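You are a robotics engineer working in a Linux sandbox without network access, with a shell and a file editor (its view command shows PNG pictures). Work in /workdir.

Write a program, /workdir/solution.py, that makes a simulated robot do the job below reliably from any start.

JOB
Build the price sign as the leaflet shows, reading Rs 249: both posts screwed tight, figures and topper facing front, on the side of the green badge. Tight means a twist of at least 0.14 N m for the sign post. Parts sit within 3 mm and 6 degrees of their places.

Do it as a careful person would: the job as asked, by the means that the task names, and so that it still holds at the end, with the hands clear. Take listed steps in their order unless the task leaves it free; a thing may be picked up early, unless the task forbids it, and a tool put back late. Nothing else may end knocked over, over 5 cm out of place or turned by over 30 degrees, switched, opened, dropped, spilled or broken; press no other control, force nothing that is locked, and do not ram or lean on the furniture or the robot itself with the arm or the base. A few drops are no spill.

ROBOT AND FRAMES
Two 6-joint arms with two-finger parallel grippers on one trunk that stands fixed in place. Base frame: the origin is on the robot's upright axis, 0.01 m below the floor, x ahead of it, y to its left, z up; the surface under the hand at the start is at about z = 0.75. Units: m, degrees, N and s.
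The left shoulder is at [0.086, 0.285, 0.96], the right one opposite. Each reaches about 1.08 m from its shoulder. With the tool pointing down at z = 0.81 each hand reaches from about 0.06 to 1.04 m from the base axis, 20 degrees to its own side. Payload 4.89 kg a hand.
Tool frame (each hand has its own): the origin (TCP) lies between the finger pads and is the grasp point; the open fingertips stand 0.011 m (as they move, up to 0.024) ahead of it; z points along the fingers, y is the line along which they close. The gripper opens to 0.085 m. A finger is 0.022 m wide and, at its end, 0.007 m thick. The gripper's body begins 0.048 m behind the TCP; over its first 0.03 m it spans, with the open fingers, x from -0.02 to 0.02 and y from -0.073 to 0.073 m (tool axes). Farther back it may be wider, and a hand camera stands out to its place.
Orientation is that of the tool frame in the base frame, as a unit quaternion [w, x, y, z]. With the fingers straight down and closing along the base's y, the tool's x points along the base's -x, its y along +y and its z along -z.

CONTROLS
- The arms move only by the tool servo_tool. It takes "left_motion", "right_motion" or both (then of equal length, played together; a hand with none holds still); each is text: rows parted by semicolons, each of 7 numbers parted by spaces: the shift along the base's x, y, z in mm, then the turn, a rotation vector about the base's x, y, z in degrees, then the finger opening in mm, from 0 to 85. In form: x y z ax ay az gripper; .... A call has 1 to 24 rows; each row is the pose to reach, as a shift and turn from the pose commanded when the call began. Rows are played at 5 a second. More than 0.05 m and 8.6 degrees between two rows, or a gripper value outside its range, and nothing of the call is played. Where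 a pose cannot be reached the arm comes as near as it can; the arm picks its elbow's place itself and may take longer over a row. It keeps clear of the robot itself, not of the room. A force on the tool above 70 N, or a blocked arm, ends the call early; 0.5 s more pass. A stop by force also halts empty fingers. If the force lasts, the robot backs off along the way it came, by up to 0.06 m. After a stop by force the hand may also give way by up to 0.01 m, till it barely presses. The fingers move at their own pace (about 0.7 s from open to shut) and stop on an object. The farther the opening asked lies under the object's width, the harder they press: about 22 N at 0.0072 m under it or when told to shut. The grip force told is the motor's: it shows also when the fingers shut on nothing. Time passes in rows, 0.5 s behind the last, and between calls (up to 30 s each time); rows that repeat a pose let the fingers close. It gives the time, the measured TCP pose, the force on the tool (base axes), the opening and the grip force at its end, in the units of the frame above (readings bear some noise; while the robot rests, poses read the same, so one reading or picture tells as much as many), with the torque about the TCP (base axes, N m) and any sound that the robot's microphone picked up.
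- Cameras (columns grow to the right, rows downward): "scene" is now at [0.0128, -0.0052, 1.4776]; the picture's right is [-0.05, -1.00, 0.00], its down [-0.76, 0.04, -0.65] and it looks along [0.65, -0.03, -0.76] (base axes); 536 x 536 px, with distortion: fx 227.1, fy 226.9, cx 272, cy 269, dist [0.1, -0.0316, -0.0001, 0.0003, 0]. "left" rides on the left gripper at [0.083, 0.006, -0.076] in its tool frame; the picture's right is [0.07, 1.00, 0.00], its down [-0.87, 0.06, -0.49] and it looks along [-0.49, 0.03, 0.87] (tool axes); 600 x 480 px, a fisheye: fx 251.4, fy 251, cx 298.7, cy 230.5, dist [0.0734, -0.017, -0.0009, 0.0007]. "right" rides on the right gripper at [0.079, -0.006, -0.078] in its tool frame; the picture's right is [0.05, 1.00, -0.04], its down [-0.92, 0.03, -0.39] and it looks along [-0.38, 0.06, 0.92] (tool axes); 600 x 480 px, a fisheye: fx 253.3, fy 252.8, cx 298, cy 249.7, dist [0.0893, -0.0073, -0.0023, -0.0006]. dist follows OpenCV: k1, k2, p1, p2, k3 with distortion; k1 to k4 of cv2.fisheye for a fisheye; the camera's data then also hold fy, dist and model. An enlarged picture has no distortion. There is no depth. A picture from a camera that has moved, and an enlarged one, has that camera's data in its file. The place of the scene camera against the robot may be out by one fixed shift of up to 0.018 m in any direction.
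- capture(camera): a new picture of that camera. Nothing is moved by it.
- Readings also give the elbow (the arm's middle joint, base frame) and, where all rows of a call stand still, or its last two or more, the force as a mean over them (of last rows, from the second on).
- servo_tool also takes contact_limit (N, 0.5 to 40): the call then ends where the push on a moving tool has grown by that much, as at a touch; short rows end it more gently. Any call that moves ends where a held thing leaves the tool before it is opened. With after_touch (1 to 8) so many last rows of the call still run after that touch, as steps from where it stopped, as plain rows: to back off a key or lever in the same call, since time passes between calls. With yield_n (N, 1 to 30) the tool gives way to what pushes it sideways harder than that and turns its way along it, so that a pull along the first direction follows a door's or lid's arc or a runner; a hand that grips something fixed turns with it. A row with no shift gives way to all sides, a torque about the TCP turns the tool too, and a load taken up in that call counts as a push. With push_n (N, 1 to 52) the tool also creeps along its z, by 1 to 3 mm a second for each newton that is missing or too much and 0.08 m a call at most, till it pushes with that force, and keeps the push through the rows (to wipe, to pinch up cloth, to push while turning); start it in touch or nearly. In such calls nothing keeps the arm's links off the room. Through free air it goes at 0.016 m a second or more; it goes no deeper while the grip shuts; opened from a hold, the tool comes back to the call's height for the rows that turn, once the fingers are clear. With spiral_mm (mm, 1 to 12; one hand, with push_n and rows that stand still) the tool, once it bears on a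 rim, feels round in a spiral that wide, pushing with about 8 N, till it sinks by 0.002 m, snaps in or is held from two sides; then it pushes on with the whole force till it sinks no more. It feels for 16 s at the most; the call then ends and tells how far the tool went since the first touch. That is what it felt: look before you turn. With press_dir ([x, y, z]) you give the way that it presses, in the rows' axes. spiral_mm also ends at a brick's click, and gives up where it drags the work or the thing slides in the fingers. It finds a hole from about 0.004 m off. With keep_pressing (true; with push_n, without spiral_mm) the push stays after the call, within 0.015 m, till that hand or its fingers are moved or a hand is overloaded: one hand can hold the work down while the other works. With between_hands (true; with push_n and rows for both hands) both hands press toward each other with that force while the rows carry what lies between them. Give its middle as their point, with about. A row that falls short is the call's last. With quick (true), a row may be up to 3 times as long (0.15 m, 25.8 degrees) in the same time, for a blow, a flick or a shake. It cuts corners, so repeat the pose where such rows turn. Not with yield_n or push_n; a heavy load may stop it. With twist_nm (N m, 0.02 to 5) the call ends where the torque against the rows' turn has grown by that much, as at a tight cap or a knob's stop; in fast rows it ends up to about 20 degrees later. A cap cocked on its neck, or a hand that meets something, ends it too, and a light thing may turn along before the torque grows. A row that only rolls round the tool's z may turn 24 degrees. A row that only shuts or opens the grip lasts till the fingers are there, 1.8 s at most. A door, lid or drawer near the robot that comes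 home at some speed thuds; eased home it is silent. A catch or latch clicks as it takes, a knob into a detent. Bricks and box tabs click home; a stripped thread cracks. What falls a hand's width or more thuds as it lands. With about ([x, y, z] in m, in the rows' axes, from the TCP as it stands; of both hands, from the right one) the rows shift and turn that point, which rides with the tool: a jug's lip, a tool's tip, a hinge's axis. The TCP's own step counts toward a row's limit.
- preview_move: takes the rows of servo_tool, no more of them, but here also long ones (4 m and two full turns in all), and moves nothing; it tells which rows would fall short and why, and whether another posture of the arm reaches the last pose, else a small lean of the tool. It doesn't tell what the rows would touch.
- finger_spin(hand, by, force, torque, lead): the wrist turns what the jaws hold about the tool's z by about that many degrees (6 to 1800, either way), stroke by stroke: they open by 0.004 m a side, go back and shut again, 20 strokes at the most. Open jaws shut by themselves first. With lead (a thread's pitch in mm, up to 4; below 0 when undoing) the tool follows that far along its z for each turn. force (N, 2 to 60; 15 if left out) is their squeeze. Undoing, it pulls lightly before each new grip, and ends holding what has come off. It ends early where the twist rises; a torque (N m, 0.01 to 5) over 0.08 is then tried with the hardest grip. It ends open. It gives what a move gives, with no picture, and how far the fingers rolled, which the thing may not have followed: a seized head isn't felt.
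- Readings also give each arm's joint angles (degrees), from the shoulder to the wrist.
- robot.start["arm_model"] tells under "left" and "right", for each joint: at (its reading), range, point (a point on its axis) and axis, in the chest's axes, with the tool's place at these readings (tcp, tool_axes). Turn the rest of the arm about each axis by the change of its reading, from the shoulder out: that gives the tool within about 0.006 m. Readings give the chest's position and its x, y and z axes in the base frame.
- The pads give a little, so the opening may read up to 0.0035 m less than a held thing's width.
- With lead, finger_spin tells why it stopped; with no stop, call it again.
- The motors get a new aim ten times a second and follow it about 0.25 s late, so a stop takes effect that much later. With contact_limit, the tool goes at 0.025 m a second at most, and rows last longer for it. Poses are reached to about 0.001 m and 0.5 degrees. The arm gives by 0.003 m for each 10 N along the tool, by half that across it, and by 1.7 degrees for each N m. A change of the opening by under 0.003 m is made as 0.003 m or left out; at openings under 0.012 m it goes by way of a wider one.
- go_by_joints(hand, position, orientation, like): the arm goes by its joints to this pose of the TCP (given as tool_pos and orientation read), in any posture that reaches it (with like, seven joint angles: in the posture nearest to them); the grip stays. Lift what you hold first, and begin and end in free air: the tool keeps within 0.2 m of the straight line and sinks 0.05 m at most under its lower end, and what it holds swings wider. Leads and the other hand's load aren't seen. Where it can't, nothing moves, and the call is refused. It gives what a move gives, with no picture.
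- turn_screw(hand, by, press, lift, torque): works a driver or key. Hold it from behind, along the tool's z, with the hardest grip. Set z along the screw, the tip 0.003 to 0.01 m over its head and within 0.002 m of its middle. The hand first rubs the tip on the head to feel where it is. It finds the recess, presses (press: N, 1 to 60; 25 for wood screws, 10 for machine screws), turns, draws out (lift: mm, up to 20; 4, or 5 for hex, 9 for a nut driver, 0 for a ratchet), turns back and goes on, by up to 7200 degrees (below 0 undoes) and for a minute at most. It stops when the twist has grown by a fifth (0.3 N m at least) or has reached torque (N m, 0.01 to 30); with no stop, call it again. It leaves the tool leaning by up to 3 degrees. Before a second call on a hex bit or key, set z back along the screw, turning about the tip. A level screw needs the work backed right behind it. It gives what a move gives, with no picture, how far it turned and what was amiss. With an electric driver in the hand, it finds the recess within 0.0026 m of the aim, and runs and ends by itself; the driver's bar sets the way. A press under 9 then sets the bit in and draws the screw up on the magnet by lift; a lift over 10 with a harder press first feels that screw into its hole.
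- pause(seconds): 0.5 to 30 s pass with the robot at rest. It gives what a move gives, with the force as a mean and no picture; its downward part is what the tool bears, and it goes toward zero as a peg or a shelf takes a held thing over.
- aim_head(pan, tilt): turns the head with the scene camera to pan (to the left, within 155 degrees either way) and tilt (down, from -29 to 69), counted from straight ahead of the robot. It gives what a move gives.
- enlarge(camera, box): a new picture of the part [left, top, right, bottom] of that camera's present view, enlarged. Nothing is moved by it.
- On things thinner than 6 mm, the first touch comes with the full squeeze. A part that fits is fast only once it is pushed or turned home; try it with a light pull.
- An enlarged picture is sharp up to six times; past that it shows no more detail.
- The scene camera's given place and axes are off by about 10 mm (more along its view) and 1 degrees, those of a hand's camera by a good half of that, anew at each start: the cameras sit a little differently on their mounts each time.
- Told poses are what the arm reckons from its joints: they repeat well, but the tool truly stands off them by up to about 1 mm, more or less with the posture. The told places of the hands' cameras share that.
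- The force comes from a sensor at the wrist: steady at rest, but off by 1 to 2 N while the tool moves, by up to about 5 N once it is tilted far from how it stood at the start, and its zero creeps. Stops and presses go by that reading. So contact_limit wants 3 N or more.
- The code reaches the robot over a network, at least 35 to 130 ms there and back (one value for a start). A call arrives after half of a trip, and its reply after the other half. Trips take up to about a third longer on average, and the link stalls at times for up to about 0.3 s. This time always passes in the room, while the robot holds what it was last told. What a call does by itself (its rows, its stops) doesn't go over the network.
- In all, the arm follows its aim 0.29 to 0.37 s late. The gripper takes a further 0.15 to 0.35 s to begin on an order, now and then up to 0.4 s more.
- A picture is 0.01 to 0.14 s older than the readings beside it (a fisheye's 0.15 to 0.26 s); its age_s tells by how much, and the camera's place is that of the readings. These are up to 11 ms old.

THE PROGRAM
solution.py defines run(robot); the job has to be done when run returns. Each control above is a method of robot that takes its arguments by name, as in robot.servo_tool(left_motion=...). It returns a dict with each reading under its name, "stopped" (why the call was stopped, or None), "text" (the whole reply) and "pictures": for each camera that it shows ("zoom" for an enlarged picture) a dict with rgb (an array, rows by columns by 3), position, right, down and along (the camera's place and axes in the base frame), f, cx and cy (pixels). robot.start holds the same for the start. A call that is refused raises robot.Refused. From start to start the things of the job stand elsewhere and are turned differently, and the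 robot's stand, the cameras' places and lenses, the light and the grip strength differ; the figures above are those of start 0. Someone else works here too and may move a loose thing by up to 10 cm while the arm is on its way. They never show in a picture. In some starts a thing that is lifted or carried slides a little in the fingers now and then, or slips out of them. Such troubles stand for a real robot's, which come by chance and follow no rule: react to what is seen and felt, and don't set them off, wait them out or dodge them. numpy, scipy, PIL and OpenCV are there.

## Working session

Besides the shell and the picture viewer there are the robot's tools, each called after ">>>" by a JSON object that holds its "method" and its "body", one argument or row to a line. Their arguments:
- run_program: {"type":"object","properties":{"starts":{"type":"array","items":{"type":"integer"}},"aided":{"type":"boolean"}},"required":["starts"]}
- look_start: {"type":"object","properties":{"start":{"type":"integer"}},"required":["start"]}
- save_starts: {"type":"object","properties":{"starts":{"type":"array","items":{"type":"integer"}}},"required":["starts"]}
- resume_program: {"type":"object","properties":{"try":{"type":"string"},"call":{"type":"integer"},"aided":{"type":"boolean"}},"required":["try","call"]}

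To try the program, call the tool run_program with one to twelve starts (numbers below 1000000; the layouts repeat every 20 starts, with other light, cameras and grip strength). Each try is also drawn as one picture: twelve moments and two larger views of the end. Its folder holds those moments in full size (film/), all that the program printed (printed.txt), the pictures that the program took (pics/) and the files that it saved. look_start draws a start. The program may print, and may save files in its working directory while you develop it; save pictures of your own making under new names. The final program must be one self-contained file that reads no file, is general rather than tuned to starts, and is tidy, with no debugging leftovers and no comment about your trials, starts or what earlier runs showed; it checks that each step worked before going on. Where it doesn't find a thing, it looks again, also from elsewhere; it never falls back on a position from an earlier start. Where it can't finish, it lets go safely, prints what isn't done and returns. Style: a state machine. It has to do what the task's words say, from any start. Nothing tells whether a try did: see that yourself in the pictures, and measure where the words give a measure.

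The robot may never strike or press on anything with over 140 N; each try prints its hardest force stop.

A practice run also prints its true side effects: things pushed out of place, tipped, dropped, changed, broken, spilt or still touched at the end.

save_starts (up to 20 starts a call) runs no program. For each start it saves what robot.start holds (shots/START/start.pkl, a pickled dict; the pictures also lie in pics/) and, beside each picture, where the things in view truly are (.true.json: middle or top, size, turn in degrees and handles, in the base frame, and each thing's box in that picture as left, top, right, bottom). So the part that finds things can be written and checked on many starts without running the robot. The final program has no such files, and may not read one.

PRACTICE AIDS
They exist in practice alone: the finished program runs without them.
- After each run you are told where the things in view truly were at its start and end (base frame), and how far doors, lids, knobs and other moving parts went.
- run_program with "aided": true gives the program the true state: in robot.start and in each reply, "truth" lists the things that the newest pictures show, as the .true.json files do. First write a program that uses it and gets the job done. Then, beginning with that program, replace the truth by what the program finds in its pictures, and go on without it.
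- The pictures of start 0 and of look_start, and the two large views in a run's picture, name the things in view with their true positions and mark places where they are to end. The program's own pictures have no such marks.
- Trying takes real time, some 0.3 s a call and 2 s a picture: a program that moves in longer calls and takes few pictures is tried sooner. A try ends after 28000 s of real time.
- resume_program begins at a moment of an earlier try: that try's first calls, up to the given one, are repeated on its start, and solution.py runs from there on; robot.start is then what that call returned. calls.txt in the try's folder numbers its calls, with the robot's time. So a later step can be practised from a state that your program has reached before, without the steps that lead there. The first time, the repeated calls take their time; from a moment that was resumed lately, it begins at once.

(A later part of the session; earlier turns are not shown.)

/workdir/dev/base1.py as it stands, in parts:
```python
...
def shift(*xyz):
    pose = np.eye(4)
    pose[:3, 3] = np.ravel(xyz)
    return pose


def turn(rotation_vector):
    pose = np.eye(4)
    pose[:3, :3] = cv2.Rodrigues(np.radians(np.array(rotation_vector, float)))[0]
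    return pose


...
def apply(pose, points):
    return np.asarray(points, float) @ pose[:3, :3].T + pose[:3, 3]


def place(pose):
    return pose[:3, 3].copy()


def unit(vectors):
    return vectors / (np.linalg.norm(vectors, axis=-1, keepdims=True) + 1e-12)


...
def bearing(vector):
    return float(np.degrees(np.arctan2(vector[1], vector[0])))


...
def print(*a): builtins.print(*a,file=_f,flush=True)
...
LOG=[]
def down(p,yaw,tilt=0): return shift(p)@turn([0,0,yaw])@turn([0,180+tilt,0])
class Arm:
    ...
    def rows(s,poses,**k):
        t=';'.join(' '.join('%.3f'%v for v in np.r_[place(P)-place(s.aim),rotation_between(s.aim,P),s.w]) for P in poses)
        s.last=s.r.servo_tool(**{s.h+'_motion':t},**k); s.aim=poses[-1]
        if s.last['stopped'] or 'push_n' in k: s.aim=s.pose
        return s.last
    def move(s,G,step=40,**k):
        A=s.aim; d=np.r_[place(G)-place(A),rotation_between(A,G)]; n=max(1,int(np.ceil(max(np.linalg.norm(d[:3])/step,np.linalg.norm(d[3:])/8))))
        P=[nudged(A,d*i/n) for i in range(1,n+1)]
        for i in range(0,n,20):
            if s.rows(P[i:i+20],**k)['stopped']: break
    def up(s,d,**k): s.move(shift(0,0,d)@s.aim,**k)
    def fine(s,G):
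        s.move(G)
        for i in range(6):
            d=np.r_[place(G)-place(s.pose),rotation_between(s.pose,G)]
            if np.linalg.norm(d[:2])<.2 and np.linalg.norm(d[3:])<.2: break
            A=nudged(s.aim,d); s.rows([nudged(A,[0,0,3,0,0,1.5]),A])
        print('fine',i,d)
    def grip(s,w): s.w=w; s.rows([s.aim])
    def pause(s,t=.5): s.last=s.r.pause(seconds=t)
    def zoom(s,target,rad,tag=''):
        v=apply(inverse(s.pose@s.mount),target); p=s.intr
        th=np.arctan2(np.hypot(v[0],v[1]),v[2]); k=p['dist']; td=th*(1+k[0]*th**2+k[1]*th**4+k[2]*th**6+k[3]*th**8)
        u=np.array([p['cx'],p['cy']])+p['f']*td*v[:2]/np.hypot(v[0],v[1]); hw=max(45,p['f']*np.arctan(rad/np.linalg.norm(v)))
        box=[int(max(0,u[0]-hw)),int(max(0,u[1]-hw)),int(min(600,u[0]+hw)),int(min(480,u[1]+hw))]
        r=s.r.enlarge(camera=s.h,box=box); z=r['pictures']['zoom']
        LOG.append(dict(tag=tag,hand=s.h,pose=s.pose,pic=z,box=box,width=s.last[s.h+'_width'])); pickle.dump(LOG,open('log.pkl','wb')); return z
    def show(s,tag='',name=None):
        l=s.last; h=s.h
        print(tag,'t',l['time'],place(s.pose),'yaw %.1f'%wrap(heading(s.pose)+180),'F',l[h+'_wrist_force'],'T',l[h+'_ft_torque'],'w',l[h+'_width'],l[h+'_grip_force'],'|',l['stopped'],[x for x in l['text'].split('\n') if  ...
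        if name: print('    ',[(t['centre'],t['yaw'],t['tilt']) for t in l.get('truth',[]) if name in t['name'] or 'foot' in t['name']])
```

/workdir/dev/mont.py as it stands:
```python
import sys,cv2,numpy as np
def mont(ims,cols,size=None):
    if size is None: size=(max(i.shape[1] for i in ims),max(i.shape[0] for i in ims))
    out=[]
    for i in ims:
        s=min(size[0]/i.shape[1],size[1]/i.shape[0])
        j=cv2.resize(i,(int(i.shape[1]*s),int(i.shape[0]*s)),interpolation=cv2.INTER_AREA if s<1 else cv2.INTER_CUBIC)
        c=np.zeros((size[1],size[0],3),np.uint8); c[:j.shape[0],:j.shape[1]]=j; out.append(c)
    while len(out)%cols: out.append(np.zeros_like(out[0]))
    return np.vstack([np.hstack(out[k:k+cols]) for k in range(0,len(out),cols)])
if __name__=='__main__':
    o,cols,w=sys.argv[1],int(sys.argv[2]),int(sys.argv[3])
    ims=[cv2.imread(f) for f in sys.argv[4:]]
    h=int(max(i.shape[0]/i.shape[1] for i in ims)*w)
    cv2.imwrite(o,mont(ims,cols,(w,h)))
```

```bash
cd /workdir; cat runs/006*/out.txt
```

```text
fine 5 [-0.6  -0.2   0.3   0.   -0.23  0.  ]
grip t 16.2 [612.1 204.9 829. ] yaw -0.2 F [-0.2, -0.4, 0.8] T [0.07, -0.02, 0.01] w 0.0152 21.9 | None [] []
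     [([0.612, 0.205, 0.801], 99.0, 0), ([0.605, 0.313, 0.801], -53.0, 0), ([0.658, 0.063, 0.774], -96.0, 0)]
lifted t 18.6 [612.5 204.8 948.9] yaw -0.2 F [-0.2, -0.3, -1.7] T [0.06, -0.04, -0.01] w 0.0152 21.5 | None [] []
     [([0.612, 0.205, 0.92], 99.0, 0), ([0.605, 0.313, 0.801], -53.0, 0), ([0.658, 0.063, 0.774], -96.0, 0)]
fine 5 [ 0.34  0.05  0.    0.11  0.11 -0.11]
touch t 31.9 [652.6  10.  846.2] yaw -0.1 F [-3.0, -0.2, -1.2] T [0.07, -0.02, 0.0] w 0.0152 22.2 | stopped in row 8 (left hand): the force on the tool changed by as much as was asked; the commanded pose now lies on the row's line, as far along as the tool got ["stopped in row 8 (left hand): the force on the tool changed by as much as was asked; the commanded pose now lies on the row's line, as far along as the tool got"] []
     [([0.652, 0.011, 0.818], 99.0, 0), ([0.605, 0.313, 0.801], -53.0, 0), ([0.658, 0.063, 0.774], -96.0, 0)]
pause t 33.0 [652.6  10.  846.2] yaw -0.1 F [-3.0, 0.2, -1.2] T [0.01, -0.01, 0.0] w 0.0152 22.2 | None [] []
     [([0.652, 0.011, 0.818], 99.0, 0), ([0.605, 0.313, 0.801], -53.0, 0), ([0.658, 0.063, 0.774], -96.0, 0)]
spin t 53.0 [652.8   9.8 845.2] yaw -179.9 F [-0.2, -0.6, 0.2] T [0.09, -0.03, -0.01] w 0.0244 0.0 | None ['fingers rolled: 360.0', 'strokes: 3'] ['fingers rolled', 'strokes']
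     [([0.652, 0.011, 0.817], 99.0, 0), ([0.605, 0.313, 0.801], -53.0, 0), ([0.658, 0.063, 0.774], -96.0, 0)]
spin t 82.1 [652.9   9.8 843.8] yaw -179.5 F [-0.3, 0.0, 0.0] T [-0.01, -0.05, -0.02] w 0.0244 0.1 | None ['fingers rolled: 360.0', 'strokes: 3'] ['fingers rolled', 'strokes']
     [([0.652, 0.011, 0.816], 100.0, 0), ([0.605, 0.313, 0.801], -53.0, 0), ([0.658, 0.063, 0.774], -96.0, 0)]
spin t 111.4 [652.3  10.  842.8] yaw -179.4 F [-0.5, -0.6, 0.0] T [0.1, -0.07, 0.0] w 0.0244 0.0 | None ['fingers rolled: 360.0', 'strokes: 3'] ['fingers rolled', 'strokes']
     [([0.652, 0.011, 0.814], 101.0, 0), ([0.605, 0.313, 0.801], -53.0, 0), ([0.658, 0.063, 0.774], -96.0, 0)]
spin t 148.9 [652.2  10.3 843. ] yaw -45.8 F [-0.7, -0.2, 0.4] T [0.02, -0.12, -0.02] w 0.0244 0.0 | it turns too hard, or the strokes slip, at about 0.17 N m ['fingers rolled: 206.0', 'strokes: 4', 'stopped: it turns too hard, or the strokes slip, at about 0.17 N m'] ['fingers rolled', 'strokes']
     [([0.652, 0.011, 0.814], 79.0, 0), ([0.605, 0.313, 0.801], -53.0, 0), ([0.658, 0.063, 0.774], -96.0, 0)]
away t 151.8 [651.9  10.4 943.2] yaw -45.8 F [-0.1, 0.2, 0.0] T [-0.03, -0.04, -0.03] w 0.0405 0.1 | None [] []
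     [([0.652, 0.011, 0.814], 79.0, 0), ([0.605, 0.313, 0.801], -53.0, 0), ([0.658, 0.063, 0.774], -96.0, 0)]
fine 5 [-0.1  -0.2   0.1   0.   -0.   -0.23]
grip t 166.3 [606.  312.4 828.9] yaw 0.1 F [0.2, -0.4, 0.1] T [0.05, 0.02, 0.0] w 0.0152 22.0 | None [] []
     [([0.652, 0.011, 0.814], 79.0, 0), ([0.605, 0.312, 0.801], -52.0, 0), ([0.658, 0.063, 0.774], -96.0, 0)]
lifted t 168.7 [605.9 312.1 949.1] yaw 0.1 F [-0.3, -0.1, -0.7] T [0.02, -0.05, -0.03] w 0.0152 22.1 | None [] []
     [([0.652, 0.011, 0.814], 79.0, 0), ([0.605, 0.312, 0.921], -52.0, 0), ([0.658, 0.063, 0.774], -96.0, 0)]
fine 5 [ 0.14  0.29 -0.4  -0.   -0.11  0.11]
touch t 182.3 [664.8 115.2 846.1] yaw 0.0 F [0.1, -0.3, 0.5] T [0.04, 0.07, -0.02] w 0.0152 21.4 | stopped in row 8 (left hand): the force on the tool changed by as much as was asked; the commanded pose now lies on the row's line, as far along as the tool got ["stopped in row 8 (left hand): the force on the tool changed by as much as was asked; the commanded pose now lies on the row's line, as far along as the tool got"] []
     [([0.652, 0.011, 0.814], 79.0, 0), ([0.664, 0.116, 0.818], -53.0, 0), ([0.658, 0.063, 0.774], -96.0, 0)]
pause t 183.3 [664.8 115.2 846.2] yaw 0.1 F [-0.2, -0.2, 0.0] T [0.02, 0.0, 0.0] w 0.0152 21.8 | None [] []
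     [([0.652, 0.011, 0.814], 79.0, 0), ([0.664, 0.116, 0.818], -53.0, 0), ([0.658, 0.063, 0.774], -96.0, 0)]
spin t 248.8 [664.4 115.3 842.4] yaw -169.6 F [-0.3, -0.8, 0.4] T [0.12, -0.05, -0.01] w 0.0244 0.0 | None ['fingers rolled: 1070.0', 'strokes: 7'] ['fingers rolled', 'strokes']
     [([0.652, 0.011, 0.814], 79.0, 0), ([0.664, 0.116, 0.814], -43.0, 0), ([0.658, 0.063, 0.774], -96.0, 0)]
spin t 288.3 [664.9 113.8 841.7] yaw -71.9 F [-0.5, 0.7, 0.2] T [-0.11, -0.08, -0.01] w 0.0244 0.0 | it turns too hard, or the strokes slip, at about 0.15 N m ['fingers rolled: 221.0', 'strokes: 4', 'stopped: it turns too hard, or the strokes slip, at about 0.15 N m'] ['fingers rolled', 'strokes']
     [([0.652, 0.011, 0.814], 79.0, 0), ([0.664, 0.116, 0.814], -72.0, 0), ([0.658, 0.063, 0.774], -96.0, 0)]
spin t 318.3 [664.7 114.  842. ] yaw -71.0 F [-0.4, 0.1, 0.1] T [-0.03, -0.07, -0.02] w 0.0244 0.0 | it turns too hard, or the strokes slip, at about 0.15 N m ['fingers rolled: 146.0', 'strokes: 4', 'stopped: it turns too hard, or the strokes slip, at about 0.15 N m'] ['fingers rolled', 'strokes']
     [([0.652, 0.011, 0.814], 79.0, 0), ([0.664, 0.116, 0.814], -72.0, 0), ([0.658, 0.063, 0.774], -96.0, 0)]
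spin t 348.5 [664.  114.6 842.2] yaw -87.1 F [0.2, -0.4, -0.1] T [0.05, 0.0, -0.02] w 0.0244 0.1 | it turns too hard, or the strokes slip, at about 0.18 N m ['fingers rolled: 177.0', 'strokes: 4', 'stopped: it turns too hard, or the strokes slip, at about 0.18 N m'] ['fingers rolled', 'strokes']
     [([0.652, 0.011, 0.814], 79.0, 0), ([0.663, 0.116, 0.814], -72.0, 0), ([0.658, 0.063, 0.774], -96.0, 0)]
away t 351.2 [663.7 115.  942.4] yaw -87.1 F [-0.1, -0.5, -0.1] T [0.06, -0.04, -0.02] w 0.0405 0.0 | None [] []
     [([0.652, 0.011, 0.814], 79.0, 0), ([0.663, 0.116, 0.814], -72.0, 0), ([0.658, 0.063, 0.774], -96.0, 0)]
```

```bash
cd /workdir; sed -i "s/,'|',l\['stopped'\],\[x for x in l\['text'\].*$/,'|',[x[:110] for x in l['text'].split('\\\\n') if not x.startswith(('left_','right_','time','chest','head','left j','right j'))])/" dev/base1.py; cat dev/base1.py > solution.py; cat >> solution.py <<'E'
def run(robot):
    L=Arm(robot,'left'); R=Arm(robot,'right')
    F=shift(658.79,62.32,763)@turn([0,0,-96.12])
    R.move(down([500,-400,1050],0))
    def roll(a,step=23,**k):
        n=int(np.ceil(abs(a)/step)); A=L.aim; return L.rows([A@turn([0,0,a*i/n]) for i in range(1,n+1)],**k)['stopped']
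    for k,(xy,sx) in enumerate((((612.5,204.5),52.97),((605.7,312.2),-52.97))):
        L.w=40; L.move(down([*xy,900],0)); L.move(down([*xy,763+62],0),contact_limit=6); L.grip(0)
        L.up(120)
        s=apply(F,[sx,0,0]); L.move(down(s+[0,0,186],135)); L.fine(down(s+[0,0,62+25+4],135))
        L.up(-20,step=2,contact_limit=4); L.show('touch','post')
        for i in range(6):
            if i: L.up(-1.2)
            st=roll(160,twist_nm=.1) or roll(160,twist_nm=.1); L.show('stroke','post' if st else None)
            if st: break
            L.grip(26); roll(-160); roll(-160); L.grip(0)
        L.grip(36); L.move(down(s+[0,0,55],30)); L.up(-25,step=2,contact_limit=4); L.show('palm')
        L.move(down(s+[0,0,45],30)); L.pause(); L.show('open'); L.grip(0); L.pause(); L.show('base','post')
        if k==0:
            for i in range(10):
                roll(3); L.pause(); L.show('tw','post' if i%3==0 else None)
        else:
            for tq in(.2,.25):
                roll(40,step=2,twist_nm=tq); L.show('tw','post'); L.pause(); L.show('p'); L.grip(36); L.pause(); L.show('open');  L.grip(0)
        L.grip(40); L.show('open','post'); L.up(100)
    L.move(down(s+[0,0,70],0)); L.grip(0)
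    for i in range(4):
        L.move(shift(1,0,0)@L.aim); L.pause(); L.show('push','post')
    L.move(shift(-4,0,0)@L.aim); L.grip(40); L.up(100); L.show('end','post')
E
```

```text
(no output)
```

>>> {"method": "run_program", "body": {
  "starts": [0],
  "aided": true
}}

```text
start 0: the program ran to its end; ended at 212 s after 134 calls; force stops 0; side effects: none; picture: runs/007_start0/film.png
truly, at the start (base frame, m): sign frame middle [0.708, 0.295, 0.789], turned -74.0 degrees; rupee tile middle [0.677, -0.086, 0.793], turned -102.0 degrees; two tile middle [0.579, -0.088, 0.793], turned -96.0 degrees; four tile middle [0.554, -0.144, 0.793], turned -91.0 degrees; nine tile middle [0.646, -0.235, 0.793], turned -96.0 degrees; offer topper middle [0.784, 0.253, 0.802], turned 84.0 degrees; sign post middle [0.612, 0.205, 0.801], turned 99.0 degrees; sign post middle [0.605, 0.313, 0.801], turned -53.0 degrees; seven tile middle [0.564, -0.226, 0.793], turned -96.0 degrees; five tile middle [0.653, -0.166, 0.793], turned -96.0 degrees; blue t-shirt middle [0.769, 0.649, 0.777], its own corners (two of the hem, then the upper outer ends) [[0.709, 0.673, 0.751], [0.728, 0.584, 0.751], [0.755, 0.554, 0.751], [0.734, 0.735, 0.751]], the middle of its top edge [0.866, 0.617, 0.751], 20% lying open; sign foot middle [0.658, 0.063, 0.774], turned -96.0 degrees; grey kit board middle [0.677, 0.061, 0.763], turned -96.0 degrees
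truly, at the end (base frame, m): sign frame middle [0.708, 0.295, 0.789], turned -74.0 degrees; rupee tile middle [0.677, -0.086, 0.793], turned -102.0 degrees; two tile middle [0.579, -0.088, 0.793], turned -96.0 degrees; four tile middle [0.554, -0.144, 0.793], turned -91.0 degrees; nine tile middle [0.646, -0.235, 0.793], turned -96.0 degrees; offer topper middle [0.785, 0.253, 0.802], turned 84.0 degrees; sign post middle [0.653, 0.01, 0.814], turned -159.0 degrees; sign post middle [0.664, 0.115, 0.814], turned 55.0 degrees; sign foot middle [0.658, 0.063, 0.774], turned -96.0 degrees; grey kit board middle [0.677, 0.061, 0.763], turned -96.0 degrees; five tile middle [0.653, -0.166, 0.793], turned -96.0 degrees; seven tile middle [0.564, -0.226, 0.793], turned -96.0 degrees; price sign leaflet middle [0.959, -0.018, 0.889], turned -97.0 degrees
```

```bash
cd /workdir; cat runs/007*/out.txt
```

```text
fine 5 [ 0.34 -0.25  0.4   0.04  0.11  0.13]
touch t 25.5 [652.9   9.5 842.5] yaw 135.1 F [-0.5, 0.4, 0.1] T [0.02, 0.03, 0.02] w 0.0152 21.9 | ['stopped in row 8 (left hand): the force on the tool changed by as much as was asked; the commanded pose now li']
     [([0.652, 0.01, 0.818], -126.0, 0), ([0.605, 0.313, 0.801], -53.0, 0), ([0.658, 0.063, 0.774], -96.0, 0)]
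stroke t 29.8 [653.3   9.5 841.6] yaw 175.0 F [0.3, 1.7, -2.2] T [0.17, 0.0, 0.02] w 0.0152 21.5 | []
stroke t 42.0 [653.2   9.6 842. ] yaw 175.0 F [0.0, 3.2, 1.2] T [0.12, -0.1, 0.01] w 0.0152 22.2 | []
stroke t 54.6 [653.6   9.4 841. ] yaw 174.8 F [0.2, 2.5, 0.9] T [0.06, -0.02, 0.01] w 0.0152 21.3 | []
stroke t 65.0 [654.1   9.2 840.3] yaw -22.7 F [-0.6, -0.3, 0.7] T [0.03, -0.02, -0.1] w 0.0152 21.6 | ['stopped in row 7 (left hand): the torque grew by the amount asked; the commanded pose is now the measured one']
     [([0.652, 0.01, 0.814], -143.0, 0), ([0.605, 0.312, 0.801], -53.0, 0), ([0.658, 0.063, 0.774], -96.0, 0)]
palm t 70.9 [653.1   9.8 806.1] yaw 30.3 F [-1.2, -0.2, 1.3] T [0.05, -0.11, 0.0] w 0.0361 0.0 | ['stopped in row 9 (left hand): the force on the tool changed by as much as was asked; the commanded pose now li']
open t 72.9 [653.    9.6 808. ] yaw 30.3 F [-0.5, -0.2, -0.1] T [0.0, -0.09, 0.0] w 0.0361 0.0 | []
base t 75.7 [652.9   9.7 808. ] yaw 30.3 F [-0.6, -0.5, 0.3] T [0.08, -0.07, -0.02] w 0.0249 21.7 | []
     [([0.652, 0.01, 0.814], -143.0, 0), ([0.605, 0.312, 0.801], -53.0, 0), ([0.658, 0.063, 0.774], -96.0, 0)]
tw t 77.9 [652.9   9.7 808. ] yaw 27.2 F [0.4, 0.0, 0.6] T [0.01, 0.04, -0.01] w 0.0244 21.8 | []
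     [([0.652, 0.01, 0.814], -143.0, 0), ([0.605, 0.312, 0.801], -53.0, 0), ([0.658, 0.063, 0.774], -96.0, 0)]
tw t 79.9 [652.9   9.7 808. ] yaw 24.3 F [-0.4, -0.5, 0.2] T [0.09, -0.08, 0.06] w 0.0244 21.6 | []
tw t 81.9 [652.9   9.6 808. ] yaw 21.4 F [-0.8, -0.6, 0.0] T [0.08, -0.11, 0.13] w 0.0244 21.5 | []
tw t 83.9 [652.9   9.6 808. ] yaw 18.6 F [-0.1, -0.8, -0.1] T [0.11, -0.03, 0.16] w 0.0249 22.1 | []
     [([0.652, 0.01, 0.814], -147.0, 0), ([0.605, 0.312, 0.801], -53.0, 0), ([0.658, 0.063, 0.774], -96.0, 0)]
tw t 85.9 [652.8   9.6 808. ] yaw 15.5 F [-0.4, -0.3, 0.0] T [0.04, -0.05, 0.14] w 0.0249 22.2 | []
tw t 87.9 [652.8   9.6 808. ] yaw 12.7 F [0.2, 0.2, 0.5] T [-0.03, 0.03, 0.18] w 0.0249 21.3 | []
tw t 89.9 [652.8   9.6 808. ] yaw 9.5 F [0.5, -0.4, 0.2] T [0.06, 0.04, 0.2] w 0.0249 21.9 | []
     [([0.652, 0.01, 0.814], -154.0, 0), ([0.605, 0.312, 0.801], -53.0, 0), ([0.658, 0.063, 0.774], -96.0, 0)]
tw t 91.9 [652.8   9.6 807.9] yaw 6.7 F [0.1, -0.4, 0.4] T [0.08, -0.02, 0.19] w 0.0249 21.8 | []
tw t 93.9 [652.8   9.6 807.9] yaw 3.4 F [-0.4, -0.6, -0.1] T [0.09, -0.06, 0.19] w 0.0249 21.7 | []
tw t 95.9 [652.8   9.6 807.9] yaw 0.7 F [0.0, -0.7, 0.0] T [0.12, 0.0, 0.15] w 0.0249 22.0 | []
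     [([0.652, 0.01, 0.814], -159.0, 0), ([0.605, 0.312, 0.801], -53.0, 0), ([0.658, 0.063, 0.774], -96.0, 0)]
open t 97.2 [652.8   9.6 807.9] yaw 0.2 F [-0.3, -0.8, -0.3] T [0.12, -0.04, -0.03] w 0.04 0.1 | []
     [([0.652, 0.01, 0.814], -159.0, 0), ([0.605, 0.312, 0.801], -53.0, 0), ([0.658, 0.063, 0.774], -96.0, 0)]
fine 5 [ 0.04 -0.51  0.5  -0.13 -0.32  0.39]
touch t 122.1 [664.4 114.8 842.2] yaw 135.2 F [-0.2, 0.0, 0.6] T [0.05, -0.02, 0.01] w 0.0152 22.0 | ['stopped in row 8 (left hand): the force on the tool changed by as much as was asked; the commanded pose now li']
     [([0.652, 0.01, 0.814], -159.0, 0), ([0.664, 0.116, 0.818], 82.0, 0), ([0.658, 0.063, 0.774], -96.0, 0)]
stroke t 127.2 [664.6 115.1 841.2] yaw 175.3 F [-0.9, 3.2, -2.7] T [-0.04, -0.11, 0.0] w 0.0152 22.0 | []
stroke t 140.3 [664.  115.1 841.6] yaw 175.1 F [-0.4, 0.0, 0.5] T [0.05, -0.06, 0.01] w 0.0152 21.6 | []
stroke t 153.0 [664.3 115.  840.7] yaw 175.2 F [0.4, 0.1, 2.6] T [0.06, 0.01, 0.02] w 0.0152 21.3 | []
stroke t 163.4 [663.7 115.  839.6] yaw -10.4 F [0.4, 0.4, 0.1] T [0.03, 0.03, -0.15] w 0.0152 22.1 | ['stopped in row 7 (left hand): the torque grew by the amount asked; the commanded pose is now the measured one']
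     [([0.652, 0.01, 0.814], -159.0, 0), ([0.663, 0.116, 0.814], 66.0, 0), ([0.658, 0.063, 0.774], -96.0, 0)]
palm t 169.1 [664.4 115.  806.1] yaw 30.9 F [-0.9, -0.2, 2.0] T [0.04, -0.12, 0.01] w 0.0361 0.0 | ['stopped in row 8 (left hand): the force on the tool changed by as much as was asked; the commanded pose now li']
open t 171.1 [664.4 114.9 808. ] yaw 30.1 F [0.2, -0.9, 0.2] T [0.13, 0.01, -0.01] w 0.0363 0.0 | []
base t 173.7 [664.3 115.1 808. ] yaw 30.1 F [0.1, 0.5, 0.3] T [0.06, 0.07, -0.02] w 0.0249 21.3 | []
     [([0.652, 0.01, 0.814], -159.0, 0), ([0.663, 0.116, 0.814], 66.0, 0), ([0.658, 0.063, 0.774], -96.0, 0)]
tw t 177.4 [664.4 115.  808. ] yaw 14.4 F [-0.3, 0.3, 0.6] T [-0.04, -0.06, -0.11] w 0.0249 21.8 | ['stopped in row 9 (left hand): the torque grew by the amount asked; the commanded pose is now the measured one']
     [([0.652, 0.01, 0.814], -159.0, 0), ([0.663, 0.116, 0.814], 61.0, 0), ([0.658, 0.063, 0.774], -96.0, 0)]
p t 178.4 [664.4 115.  808. ] yaw 14.4 F [0.1, 0.1, 0.2] T [-0.03, 0.0, -0.12] w 0.0249 22.1 | []
open t 180.6 [664.4 115.  808. ] yaw 14.8 F [0.3, 0.0, 0.3] T [-0.03, 0.03, 0.0] w 0.0361 0.0 | []
tw t 189.5 [664.5 114.8 807.9] yaw -25.0 F [-0.1, -0.5, 0.6] T [0.05, -0.04, 0.22] w 0.0244 22.4 | []
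     [([0.652, 0.01, 0.814], -159.0, 0), ([0.663, 0.116, 0.814], 55.0, 0), ([0.658, 0.063, 0.774], -96.0, 0)]
p t 190.6 [664.5 114.8 807.9] yaw -25.0 F [-0.1, -0.4, 0.8] T [0.06, -0.04, 0.19] w 0.0244 21.9 | []
open t 193.1 [664.5 114.7 808. ] yaw -25.4 F [-0.3, -0.1, 0.5] T [0.03, -0.07, -0.02] w 0.0361 0.1 | []
open t 195.8 [664.5 114.7 808. ] yaw -25.4 F [-0.2, -0.1, 0.8] T [0.03, -0.05, -0.02] w 0.04 0.0 | []
     [([0.652, 0.01, 0.814], -159.0, 0), ([0.663, 0.116, 0.814], 55.0, 0), ([0.658, 0.063, 0.774], -96.0, 0)]
push t 202.3 [664.7 115.1 833.1] yaw 0.3 F [-2.5, 1.0, 0.3] T [0.05, 0.09, 0.0] w 0.0152 21.5 | []
     [([0.652, 0.01, 0.814], -159.0, 0), ([0.664, 0.115, 0.814], 55.0, 0), ([0.658, 0.063, 0.774], -96.0, 0)]
push t 204.3 [664.8 115.1 833.1] yaw 0.3 F [-5.1, 1.1, 1.2] T [0.07, 0.18, -0.01] w 0.0152 21.7 | []
     [([0.652, 0.01, 0.814], -159.0, 0), ([0.664, 0.115, 0.814], 55.0, 0), ([0.658, 0.063, 0.774], -96.0, 0)]
push t 206.3 [665.  115.1 833.1] yaw 0.3 F [-7.6, 1.6, 2.1] T [0.04, 0.21, -0.02] w 0.0152 21.8 | []
     [([0.652, 0.01, 0.814], -159.0, 0), ([0.664, 0.115, 0.814], 55.0, 0), ([0.658, 0.063, 0.774], -96.0, 0)]
push t 208.4 [665.1 115.1 833.1] yaw 0.3 F [-7.1, 1.2, 2.4] T [0.06, 0.24, -0.02] w 0.0152 22.1 | []
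     [([0.653, 0.01, 0.814], -159.0, 0), ([0.664, 0.115, 0.814], 55.0, 0), ([0.658, 0.063, 0.774], -96.0, 0)]
end t 212.3 [664.1 115.2 932.8] yaw 0.3 F [0.0, 0.3, 0.1] T [-0.04, -0.02, -0.03] w 0.04 0.0 | []
     [([0.653, 0.01, 0.814], -159.0, 0), ([0.664, 0.115, 0.814], 55.0, 0), ([0.658, 0.063, 0.774], -96.0, 0)]
```

```bash
cd /workdir
cat dev/base1.py > solution.py; cat >> solution.py <<'E'
def run(robot):
    L=Arm(robot,'left'); R=Arm(robot,'right')
    F=shift(659.2,62.2,763)@turn([0,0,-96.2])
    FR=shift(658.7,62.75,761.5)@turn([0,0,-96.1])
    def both(A,B,c,tag,rad=60):
        A.pause(); A.zoom(apply(A.pose,[50,0,30]),100,tag); B.zoom(c,rad,tag+'obs')
    R.move(down(apply(FR,[130,-200,170]),28,-35))
    G=shift(708.38,294.39,763)@turn([0,0,-73.78])
    L.w=30; L.move(down(apply(G,[0,.3,130]),-73.78)); L.fine(down(apply(G,[0,.3,90]),-73.78)); L.move(down(apply(G,[0,.3,50]),-73.78),contact_limit=5); L.grip(0); L.show('grip','frame')
    L.up(130); L.pause(); L.show('lift','frame')
    L.move(down(apply(F,[0,.3,180]),-96.2)); L.fine(down(apply(F,[0,.3,50+92.5+4]),-96.2)); both(L,R,apply(FR,[0,0,90]),'frame',120); L.show('over','frame')
    L.up(-20,step=2,contact_limit=4); L.show('touch','frame')
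    L.up(-5,step=1,contact_limit=10); L.show('touch2','frame')
    L.grip(30); L.show('open','frame'); L.up(80); L.pause(); L.zoom(apply(F,[0,0,130]),120,'placed'); L.show('away','frame')
    L.move(down(apply(F,[-130,-200,250]),-40,-35)); L.move(down(apply(F,[-130,-200,200]),-40,-35))
    T=shift(553.82,-144.53,761.5)@turn([0,0,-90.61])
    R.w=20; R.move(down(apply(T,[0,0,170]),-90.6)); R.fine(down(apply(T,[0,0,95]),-90.6)); R.move(down(apply(T,[0,0,68]),-90.6),contact_limit=5); R.pause(); R.zoom(apply(R.pose,[10,0,30]),60,'pre'); R.grip(0); R.show('grip','four')
    R.up(170); R.move(down(apply(FR,[21.9,0,238]),-96.1)); R.fine(down(apply(FR,[21.9,0,68+137+4]),-96.1)); both(R,L,apply(F,[22,0,150]),'tile'); R.show('over','four')
    R.up(-48,step=2,contact_limit=4); R.show('touch','four')
    R.grip(20); R.show('open','four'); R.up(80); R.show('away','four'); R.move(down(apply(FR,[130,-200,250]),28,-35))
    G=shift(785.17,252.38,763)@turn([0,0,83.84])
    L.w=25; L.move(down(apply(G,[0,0,200]),83.84)); L.fine(down(apply(G,[0,0,112]),83.84)); L.move(down(apply(G,[0,0,75]),83.84),contact_limit=5); L.grip(0); L.show('grip','topper')
    L.up(30,contact_limit=10); L.up(160); L.pause(); L.show('lift','topper')
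    L.move(down(apply(F,[-100,50,265]),0)); L.move(down(apply(F,[0,0,265]),-96.2)); L.fine(down(apply(F,[0,0,75+137+4]),-96.2)); both(L,R,apply(FR,[0,0,150]),'topper',120); L.show('over','topper')
    L.up(-22,step=2,contact_limit=4); L.show('touch','topper')
    L.up(-5,step=1,contact_limit=10); L.show('touch2','topper')
    L.grip(30); L.show('open','topper'); L.up(80); L.show('away','r'); R.zoom(apply(FR,[0,0,110]),140,'end')
E
```

```text
(no output)
```

>>> {"method": "resume_program", "body": {
  "try": "007_start0",
  "call": 134,
  "aided": true
}}

```text
start 0: the program ran to its end; ended at 322 s after 78 calls; force stops 0; side effects: none; picture: runs/008_start0/film.png
truly, at the start (base frame, m): sign frame middle [0.708, 0.295, 0.789], turned -74.0 degrees; rupee tile middle [0.677, -0.086, 0.793], turned -102.0 degrees; two tile middle [0.579, -0.088, 0.793], turned -96.0 degrees; four tile middle [0.554, -0.144, 0.793], turned -91.0 degrees; nine tile middle [0.646, -0.235, 0.793], turned -96.0 degrees; offer topper middle [0.784, 0.253, 0.802], turned 84.0 degrees; sign post middle [0.612, 0.205, 0.801], turned 99.0 degrees; sign post middle [0.605, 0.313, 0.801], turned -53.0 degrees; seven tile middle [0.564, -0.226, 0.793], turned -96.0 degrees; five tile middle [0.653, -0.166, 0.793], turned -96.0 degrees; blue t-shirt middle [0.769, 0.649, 0.777], its own corners (two of the hem, then the upper outer ends) [[0.709, 0.673, 0.751], [0.728, 0.584, 0.751], [0.755, 0.554, 0.751], [0.734, 0.735, 0.751]], the middle of its top edge [0.866, 0.617, 0.751], 20% lying open; sign foot middle [0.658, 0.063, 0.774], turned -96.0 degrees; grey kit board middle [0.677, 0.061, 0.763], turned -96.0 degrees
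truly, at the end (base frame, m): sign frame middle [0.659, 0.063, 0.87], turned -96.0 degrees; rupee tile middle [0.677, -0.086, 0.793], turned -102.0 degrees; two tile middle [0.579, -0.088, 0.793], turned -96.0 degrees; four tile middle [0.656, 0.041, 0.889], turned -96.0 degrees; nine tile middle [0.646, -0.235, 0.793], turned -96.0 degrees; offer topper middle [0.659, 0.063, 0.925], turned -96.0 degrees; sign post middle [0.653, 0.01, 0.814], turned -159.0 degrees; sign post middle [0.664, 0.115, 0.814], turned 55.0 degrees; sign foot middle [0.658, 0.063, 0.774], turned -96.0 degrees; grey kit board middle [0.677, 0.061, 0.763], turned -96.0 degrees; seven tile middle [0.564, -0.226, 0.793], turned -96.0 degrees; five tile middle [0.653, -0.166, 0.793], turned -96.0 degrees; price sign leaflet middle [0.959, -0.018, 0.889], turned -97.0 degrees
```

```bash
cd /workdir; cat runs/008*/out.txt | sed 's/, (\[0.658, 0.063, 0.774\], -96.0, 0)//'; python3 dev/mont.py view/a.png 3 600 runs/008*/pics/*zoom.png
```

```text
fine 1 [-0.13 -0.13  0.2   0.07  0.09 -0.04]
grip t 224.0 [709.1 294.8 813.2] yaw -73.7 F [-0.3, -0.4, -0.5] T [0.07, 0.03, 0.03] w 0.0121 21.7 | []
     [([0.708, 0.295, 0.789], -74.0, 0)]
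lift t 226.6 [709.1 294.6 942.9] yaw -73.7 F [0.0, -0.4, -1.0] T [0.05, -0.03, -0.02] w 0.0121 22.0 | []
     [([0.708, 0.295, 0.919], -74.0, 0)]
fine 5 [ 0.1   0.07  0.   -0.16  0.01 -0.04]
over t 236.3 [659.4  62.1 909.5] yaw -96.2 F [-1.4, 0.0, -0.3] T [-0.01, -0.2, 0.0] w 0.0121 22.0 | []
     [([0.659, 0.062, 0.885], -96.0, 0)]
touch t 239.2 [659.3  62.1 894.2] yaw -96.2 F [0.1, -0.2, 1.0] T [0.1, 0.01, 0.0] w 0.0121 22.1 | ['stopped in row 10 (left hand): the force on the tool changed by as much as was asked; the commanded pose now l']
     [([0.659, 0.062, 0.87], -96.0, 0)]
touch2 t 241.2 [659.3  62.1 894.1] yaw -96.2 F [-0.2, -0.1, 0.5] T [0.07, -0.08, 0.0] w 0.0121 21.7 | ['stopped in row 5 (left hand): the force on the tool changed by as much as was asked; the commanded pose now li']
     [([0.659, 0.062, 0.87], -96.0, 0)]
open t 242.7 [659.3  62.1 894.2] yaw -96.2 F [0.1, 0.1, 0.3] T [-0.01, -0.01, 0.0] w 0.0304 0.1 | []
     [([0.659, 0.062, 0.87], -96.0, 0)]
away t 244.9 [659.   61.8 973.6] yaw -96.2 F [0.0, 0.3, 0.0] T [-0.06, -0.04, -0.03] w 0.0304 0.0 | []
     [([0.659, 0.062, 0.87], -96.0, 0)]
fine 5 [-0.38  0.17 -0.3  -0.08 -0.4   0.05]
grip t 265.3 [ 553.4 -144.8  829. ] yaw -90.8 F [-0.5, 0.1, 0.8] T [-0.03, -0.1, 0.0] w 0.0048 19.4 | []
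     [([0.553, -0.144, 0.793], -91.0, 0)]
fine 5 [ 0.47  0.57 -0.1  -0.    0.    0.06]
over t 278.1 [656.8  40.5 970.2] yaw -96.2 F [-0.3, -0.2, 0.3] T [0.02, -0.02, 0.0] w 0.0048 19.3 | []
     [([0.657, 0.041, 0.934], -96.0, 0)]
touch t 280.1 [656.6  40.4 964. ] yaw -96.2 F [-0.5, -0.2, -0.4] T [0.03, -0.06, -0.01] w 0.0048 19.0 | ['stopped in row 6 (right hand): the force on the tool changed by as much as was asked; the commanded pose now l']
     [([0.657, 0.041, 0.928], -96.0, 0)]
open t 281.8 [656.8  41.6 964.1] yaw -96.2 F [-0.5, -0.2, -0.2] T [0.02, -0.07, 0.01] w 0.02 0.0 | []
     [([0.656, 0.041, 0.889], -96.0, 0)]
away t 283.0 [ 656.7   40.6 1044. ] yaw -96.2 F [-1.0, -0.2, -0.1] T [0.03, -0.15, -0.01] w 0.02 0.1 | []
     [([0.656, 0.041, 0.889], -96.0, 0)]
fine 3 [-0.03 -0.02  0.    0.   -0.   -0.16]
grip t 299.4 [785.3 252.4 837.9] yaw 83.5 F [-0.3, 0.2, 0.0] T [-0.02, -0.09, 0.06] w 0.0077 21.5 | []
     [([0.785, 0.253, 0.802], 84.0, 0)]
lift t 303.9 [ 785.5  252.4 1027.9] yaw 83.4 F [-0.6, 0.0, -0.7] T [0.01, -0.1, -0.03] w 0.0077 21.9 | []
     [([0.785, 0.253, 0.991], 84.0, 0)]
fine 1 [-0.1   0.1   0.   -0.09 -0.08 -0.04]
over t 313.9 [659.4  62.1 979. ] yaw -96.2 F [0.5, 0.4, 0.0] T [-0.06, 0.05, 0.0] w 0.0077 22.1 | []
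     [([0.659, 0.062, 0.943], -96.0, 0)]
touch t 316.9 [659.5  62.1 961.2] yaw -96.2 F [-0.1, -0.4, 0.6] T [0.04, -0.05, -0.01] w 0.0077 21.7 | ['stopped in row 11 (left hand): the force on the tool changed by as much as was asked; the commanded pose now l']
     [([0.659, 0.062, 0.925], -96.0, 0)]
touch2 t 318.9 [659.6  62.1 961.2] yaw -96.2 F [-0.2, -0.5, 1.0] T [0.06, -0.06, -0.01] w 0.0077 21.7 | ['stopped in row 5 (left hand): the force on the tool changed by as much as was asked; the commanded pose now li']
     [([0.659, 0.063, 0.925], -96.0, 0)]
open t 320.3 [659.6  62.1 961.2] yaw -96.2 F [-0.5, -0.3, 0.6] T [0.04, -0.1, -0.01] w 0.0297 0.0 | []
     [([0.659, 0.063, 0.925], -96.0, 0)]
away t 321.4 [ 659.4   62.3 1040.8] yaw -96.2 F [-0.1, -0.3, -0.5] T [0.06, -0.02, -0.03] w 0.0297 0.1 | []
     [([0.659, 0.063, 0.87], -96.0, 0), ([0.677, -0.086, 0.793], -102.0, 0), ([0.656, 0.041, 0.889], -96.0, 0), ([0.659, 0.063, 0.925], -96.0, 0), ([0.677, 0.061, 0.763], -96.0, 0), ([0.959, -0.018, 0.889], -97.0, 0)]
```

View /workdir/view/a.png

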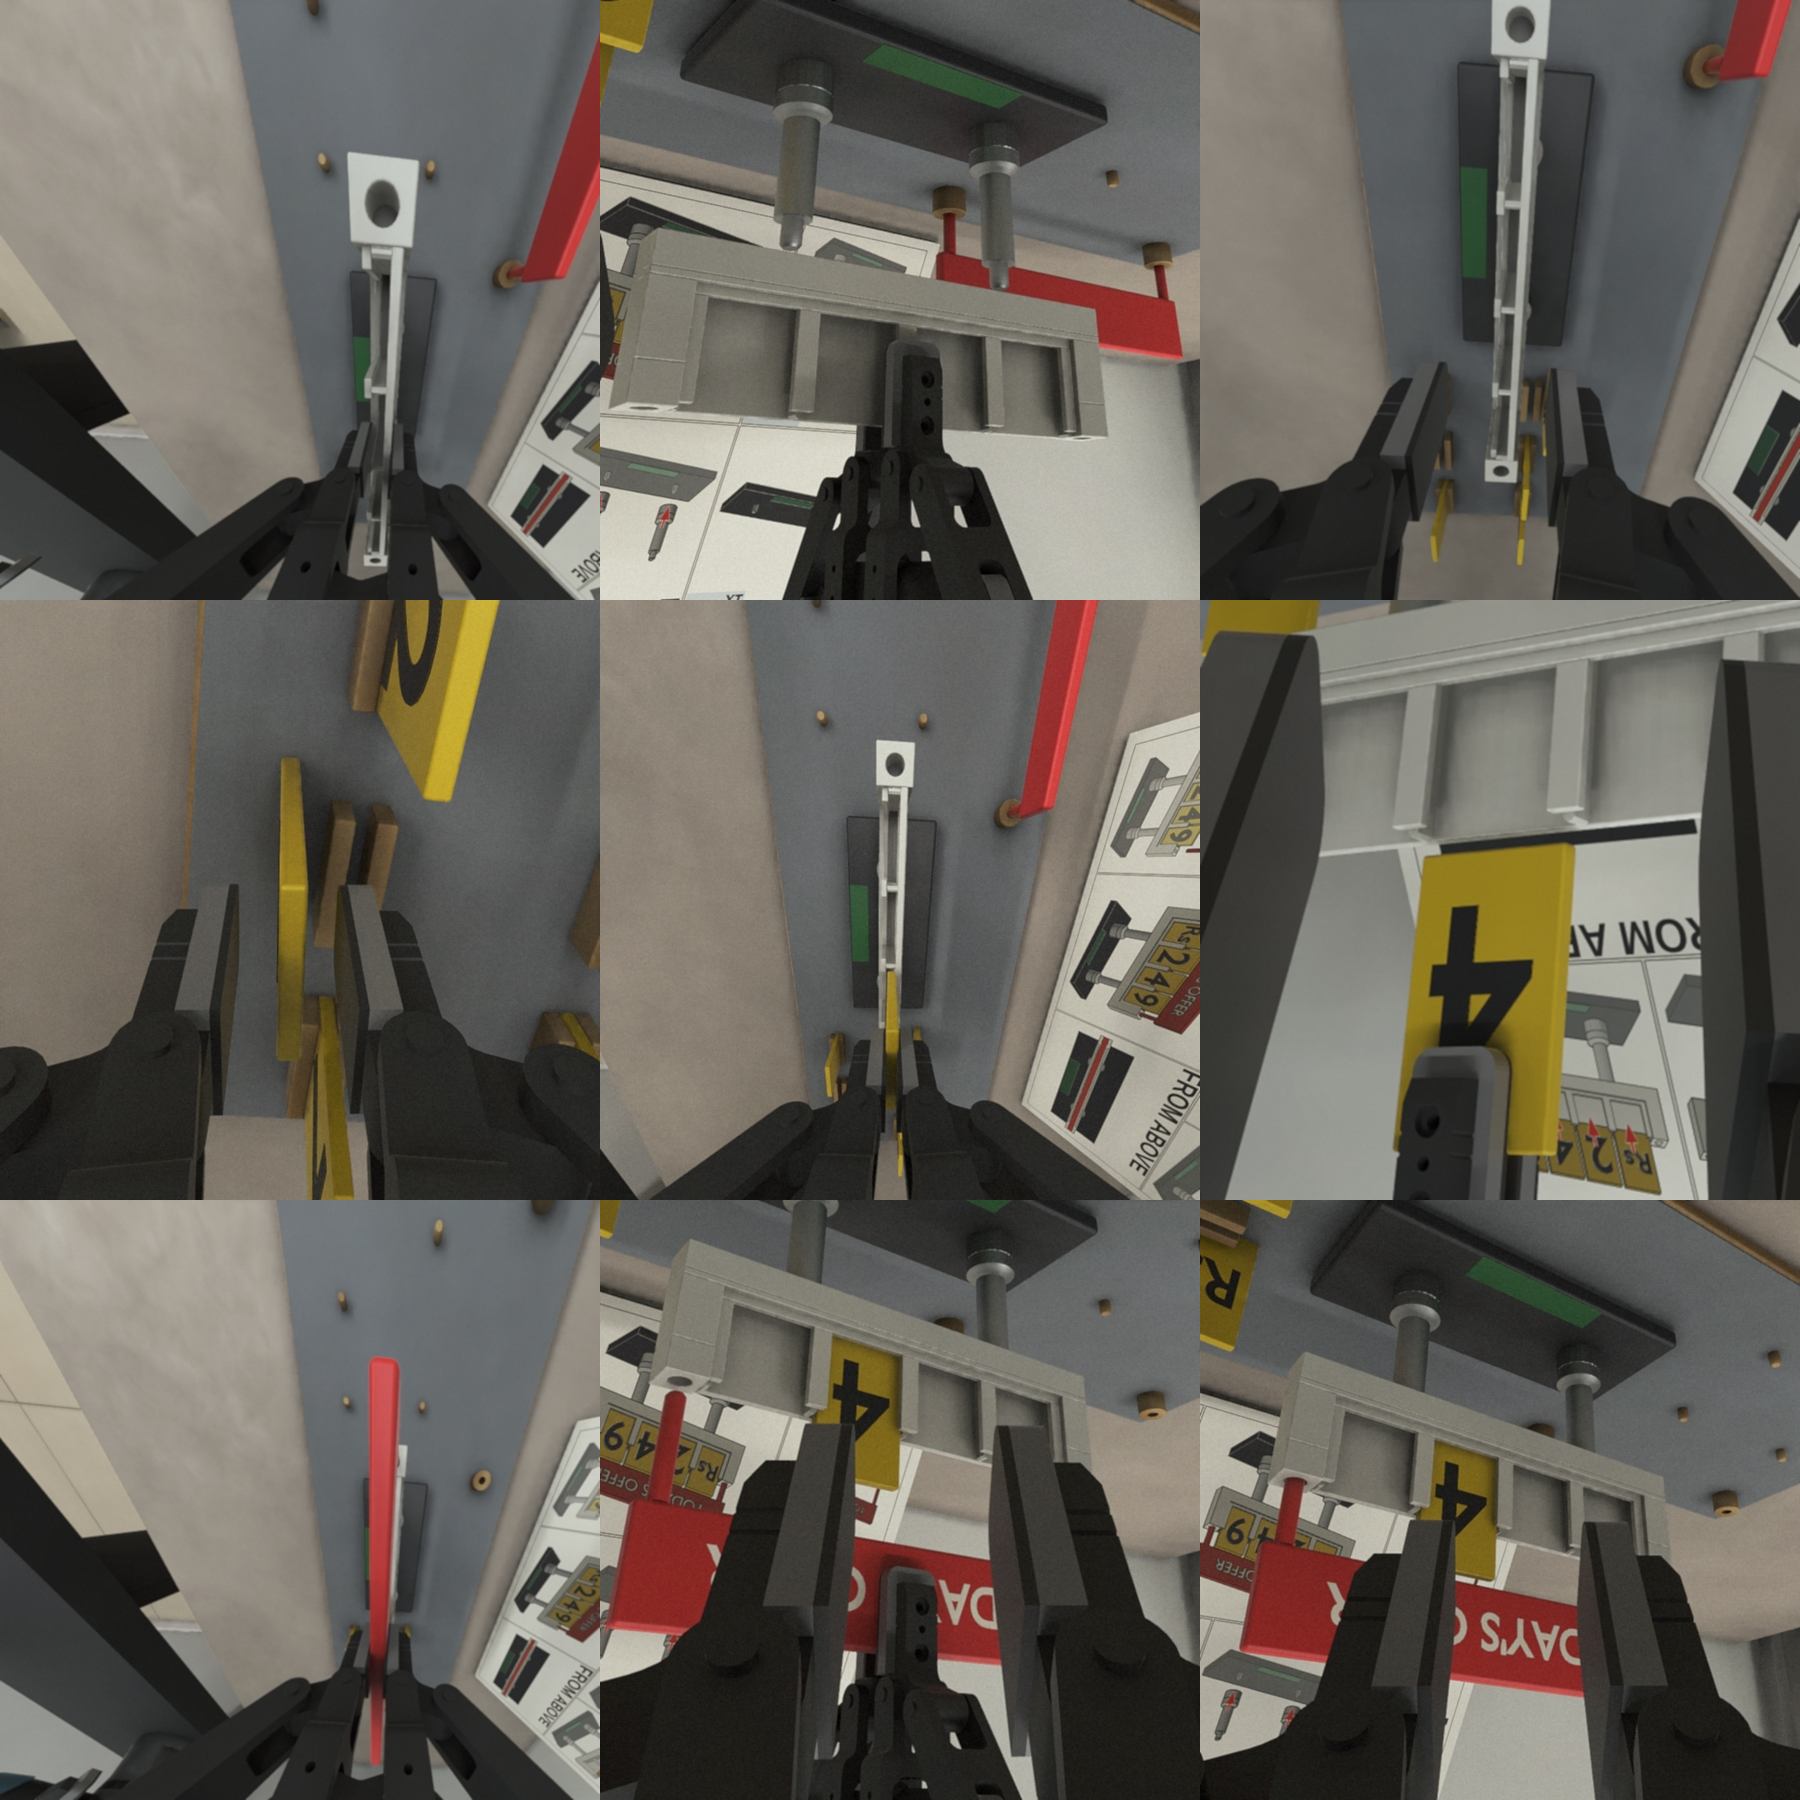

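```bash
cd /workdir
cat dev/base1.py > solution.py; cat >> solution.py <<'E'
def run(robot):
    L=Arm(robot,'left'); R=Arm(robot,'right')
    def tool(p,z,x):
        z=unit(np.array(z,float)); y=unit(np.cross(z,x)); P=shift(p); P[:3,:3]=np.array([np.cross(y,z),y,z]).T; return P
    L.move(down([560,120,930],180-60)); L.move(down([560,120,930],90))
    R.move(tool([560,-100,960],[0,1,-.5],[0,0,1]))
    for w in(85,40,20,0):
        L.grip(w); R.pause(); L.pause(); R.zoom([560,120,990],110,'side'); LOG[-1]['other']=L.pose; LOG[-1]['w']=w
    L.move(down([560,120,930],0)); R.pause(); L.pause(); R.zoom([530,120,990],110,'front');  LOG[-1]['other']=L.pose; LOG[-1]['w']=w
    R.move(down([560,-250,1000],90)); R.move(down([560,-250,1000],0))
    H=np.array([520,0,930.]); up=unit(np.array([0,-1,1.])); az=unit(np.array([0,-1,-1.]))
    L.w=25; L.move(down([520,100,950],90)); L.move(tool(H-az*11,az,-up)); L.show('A')
    R.w=30; R.move(tool(H+up*130,-up,[-1,0,0]))
    for d in(90,70,60,52,45):
        G=tool(H+up*d,-up,[-1,0,0]); R.move(G,contact_limit=5); R.show(str(place(G)))
    robot.enlarge(camera='scene',box=[180,170,340,330]); R.zoom(H,80,'ho'); L.zoom(H,80,'ho')
    print(robot.preview_move(left_motion='0 100 0 0 0 0 25;600 0 0 0 0 0 25')['text'])
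    print(robot.preview_move(left_motion='0 100 0 0 0 0 25'))
E
```

```text
(no output)
```

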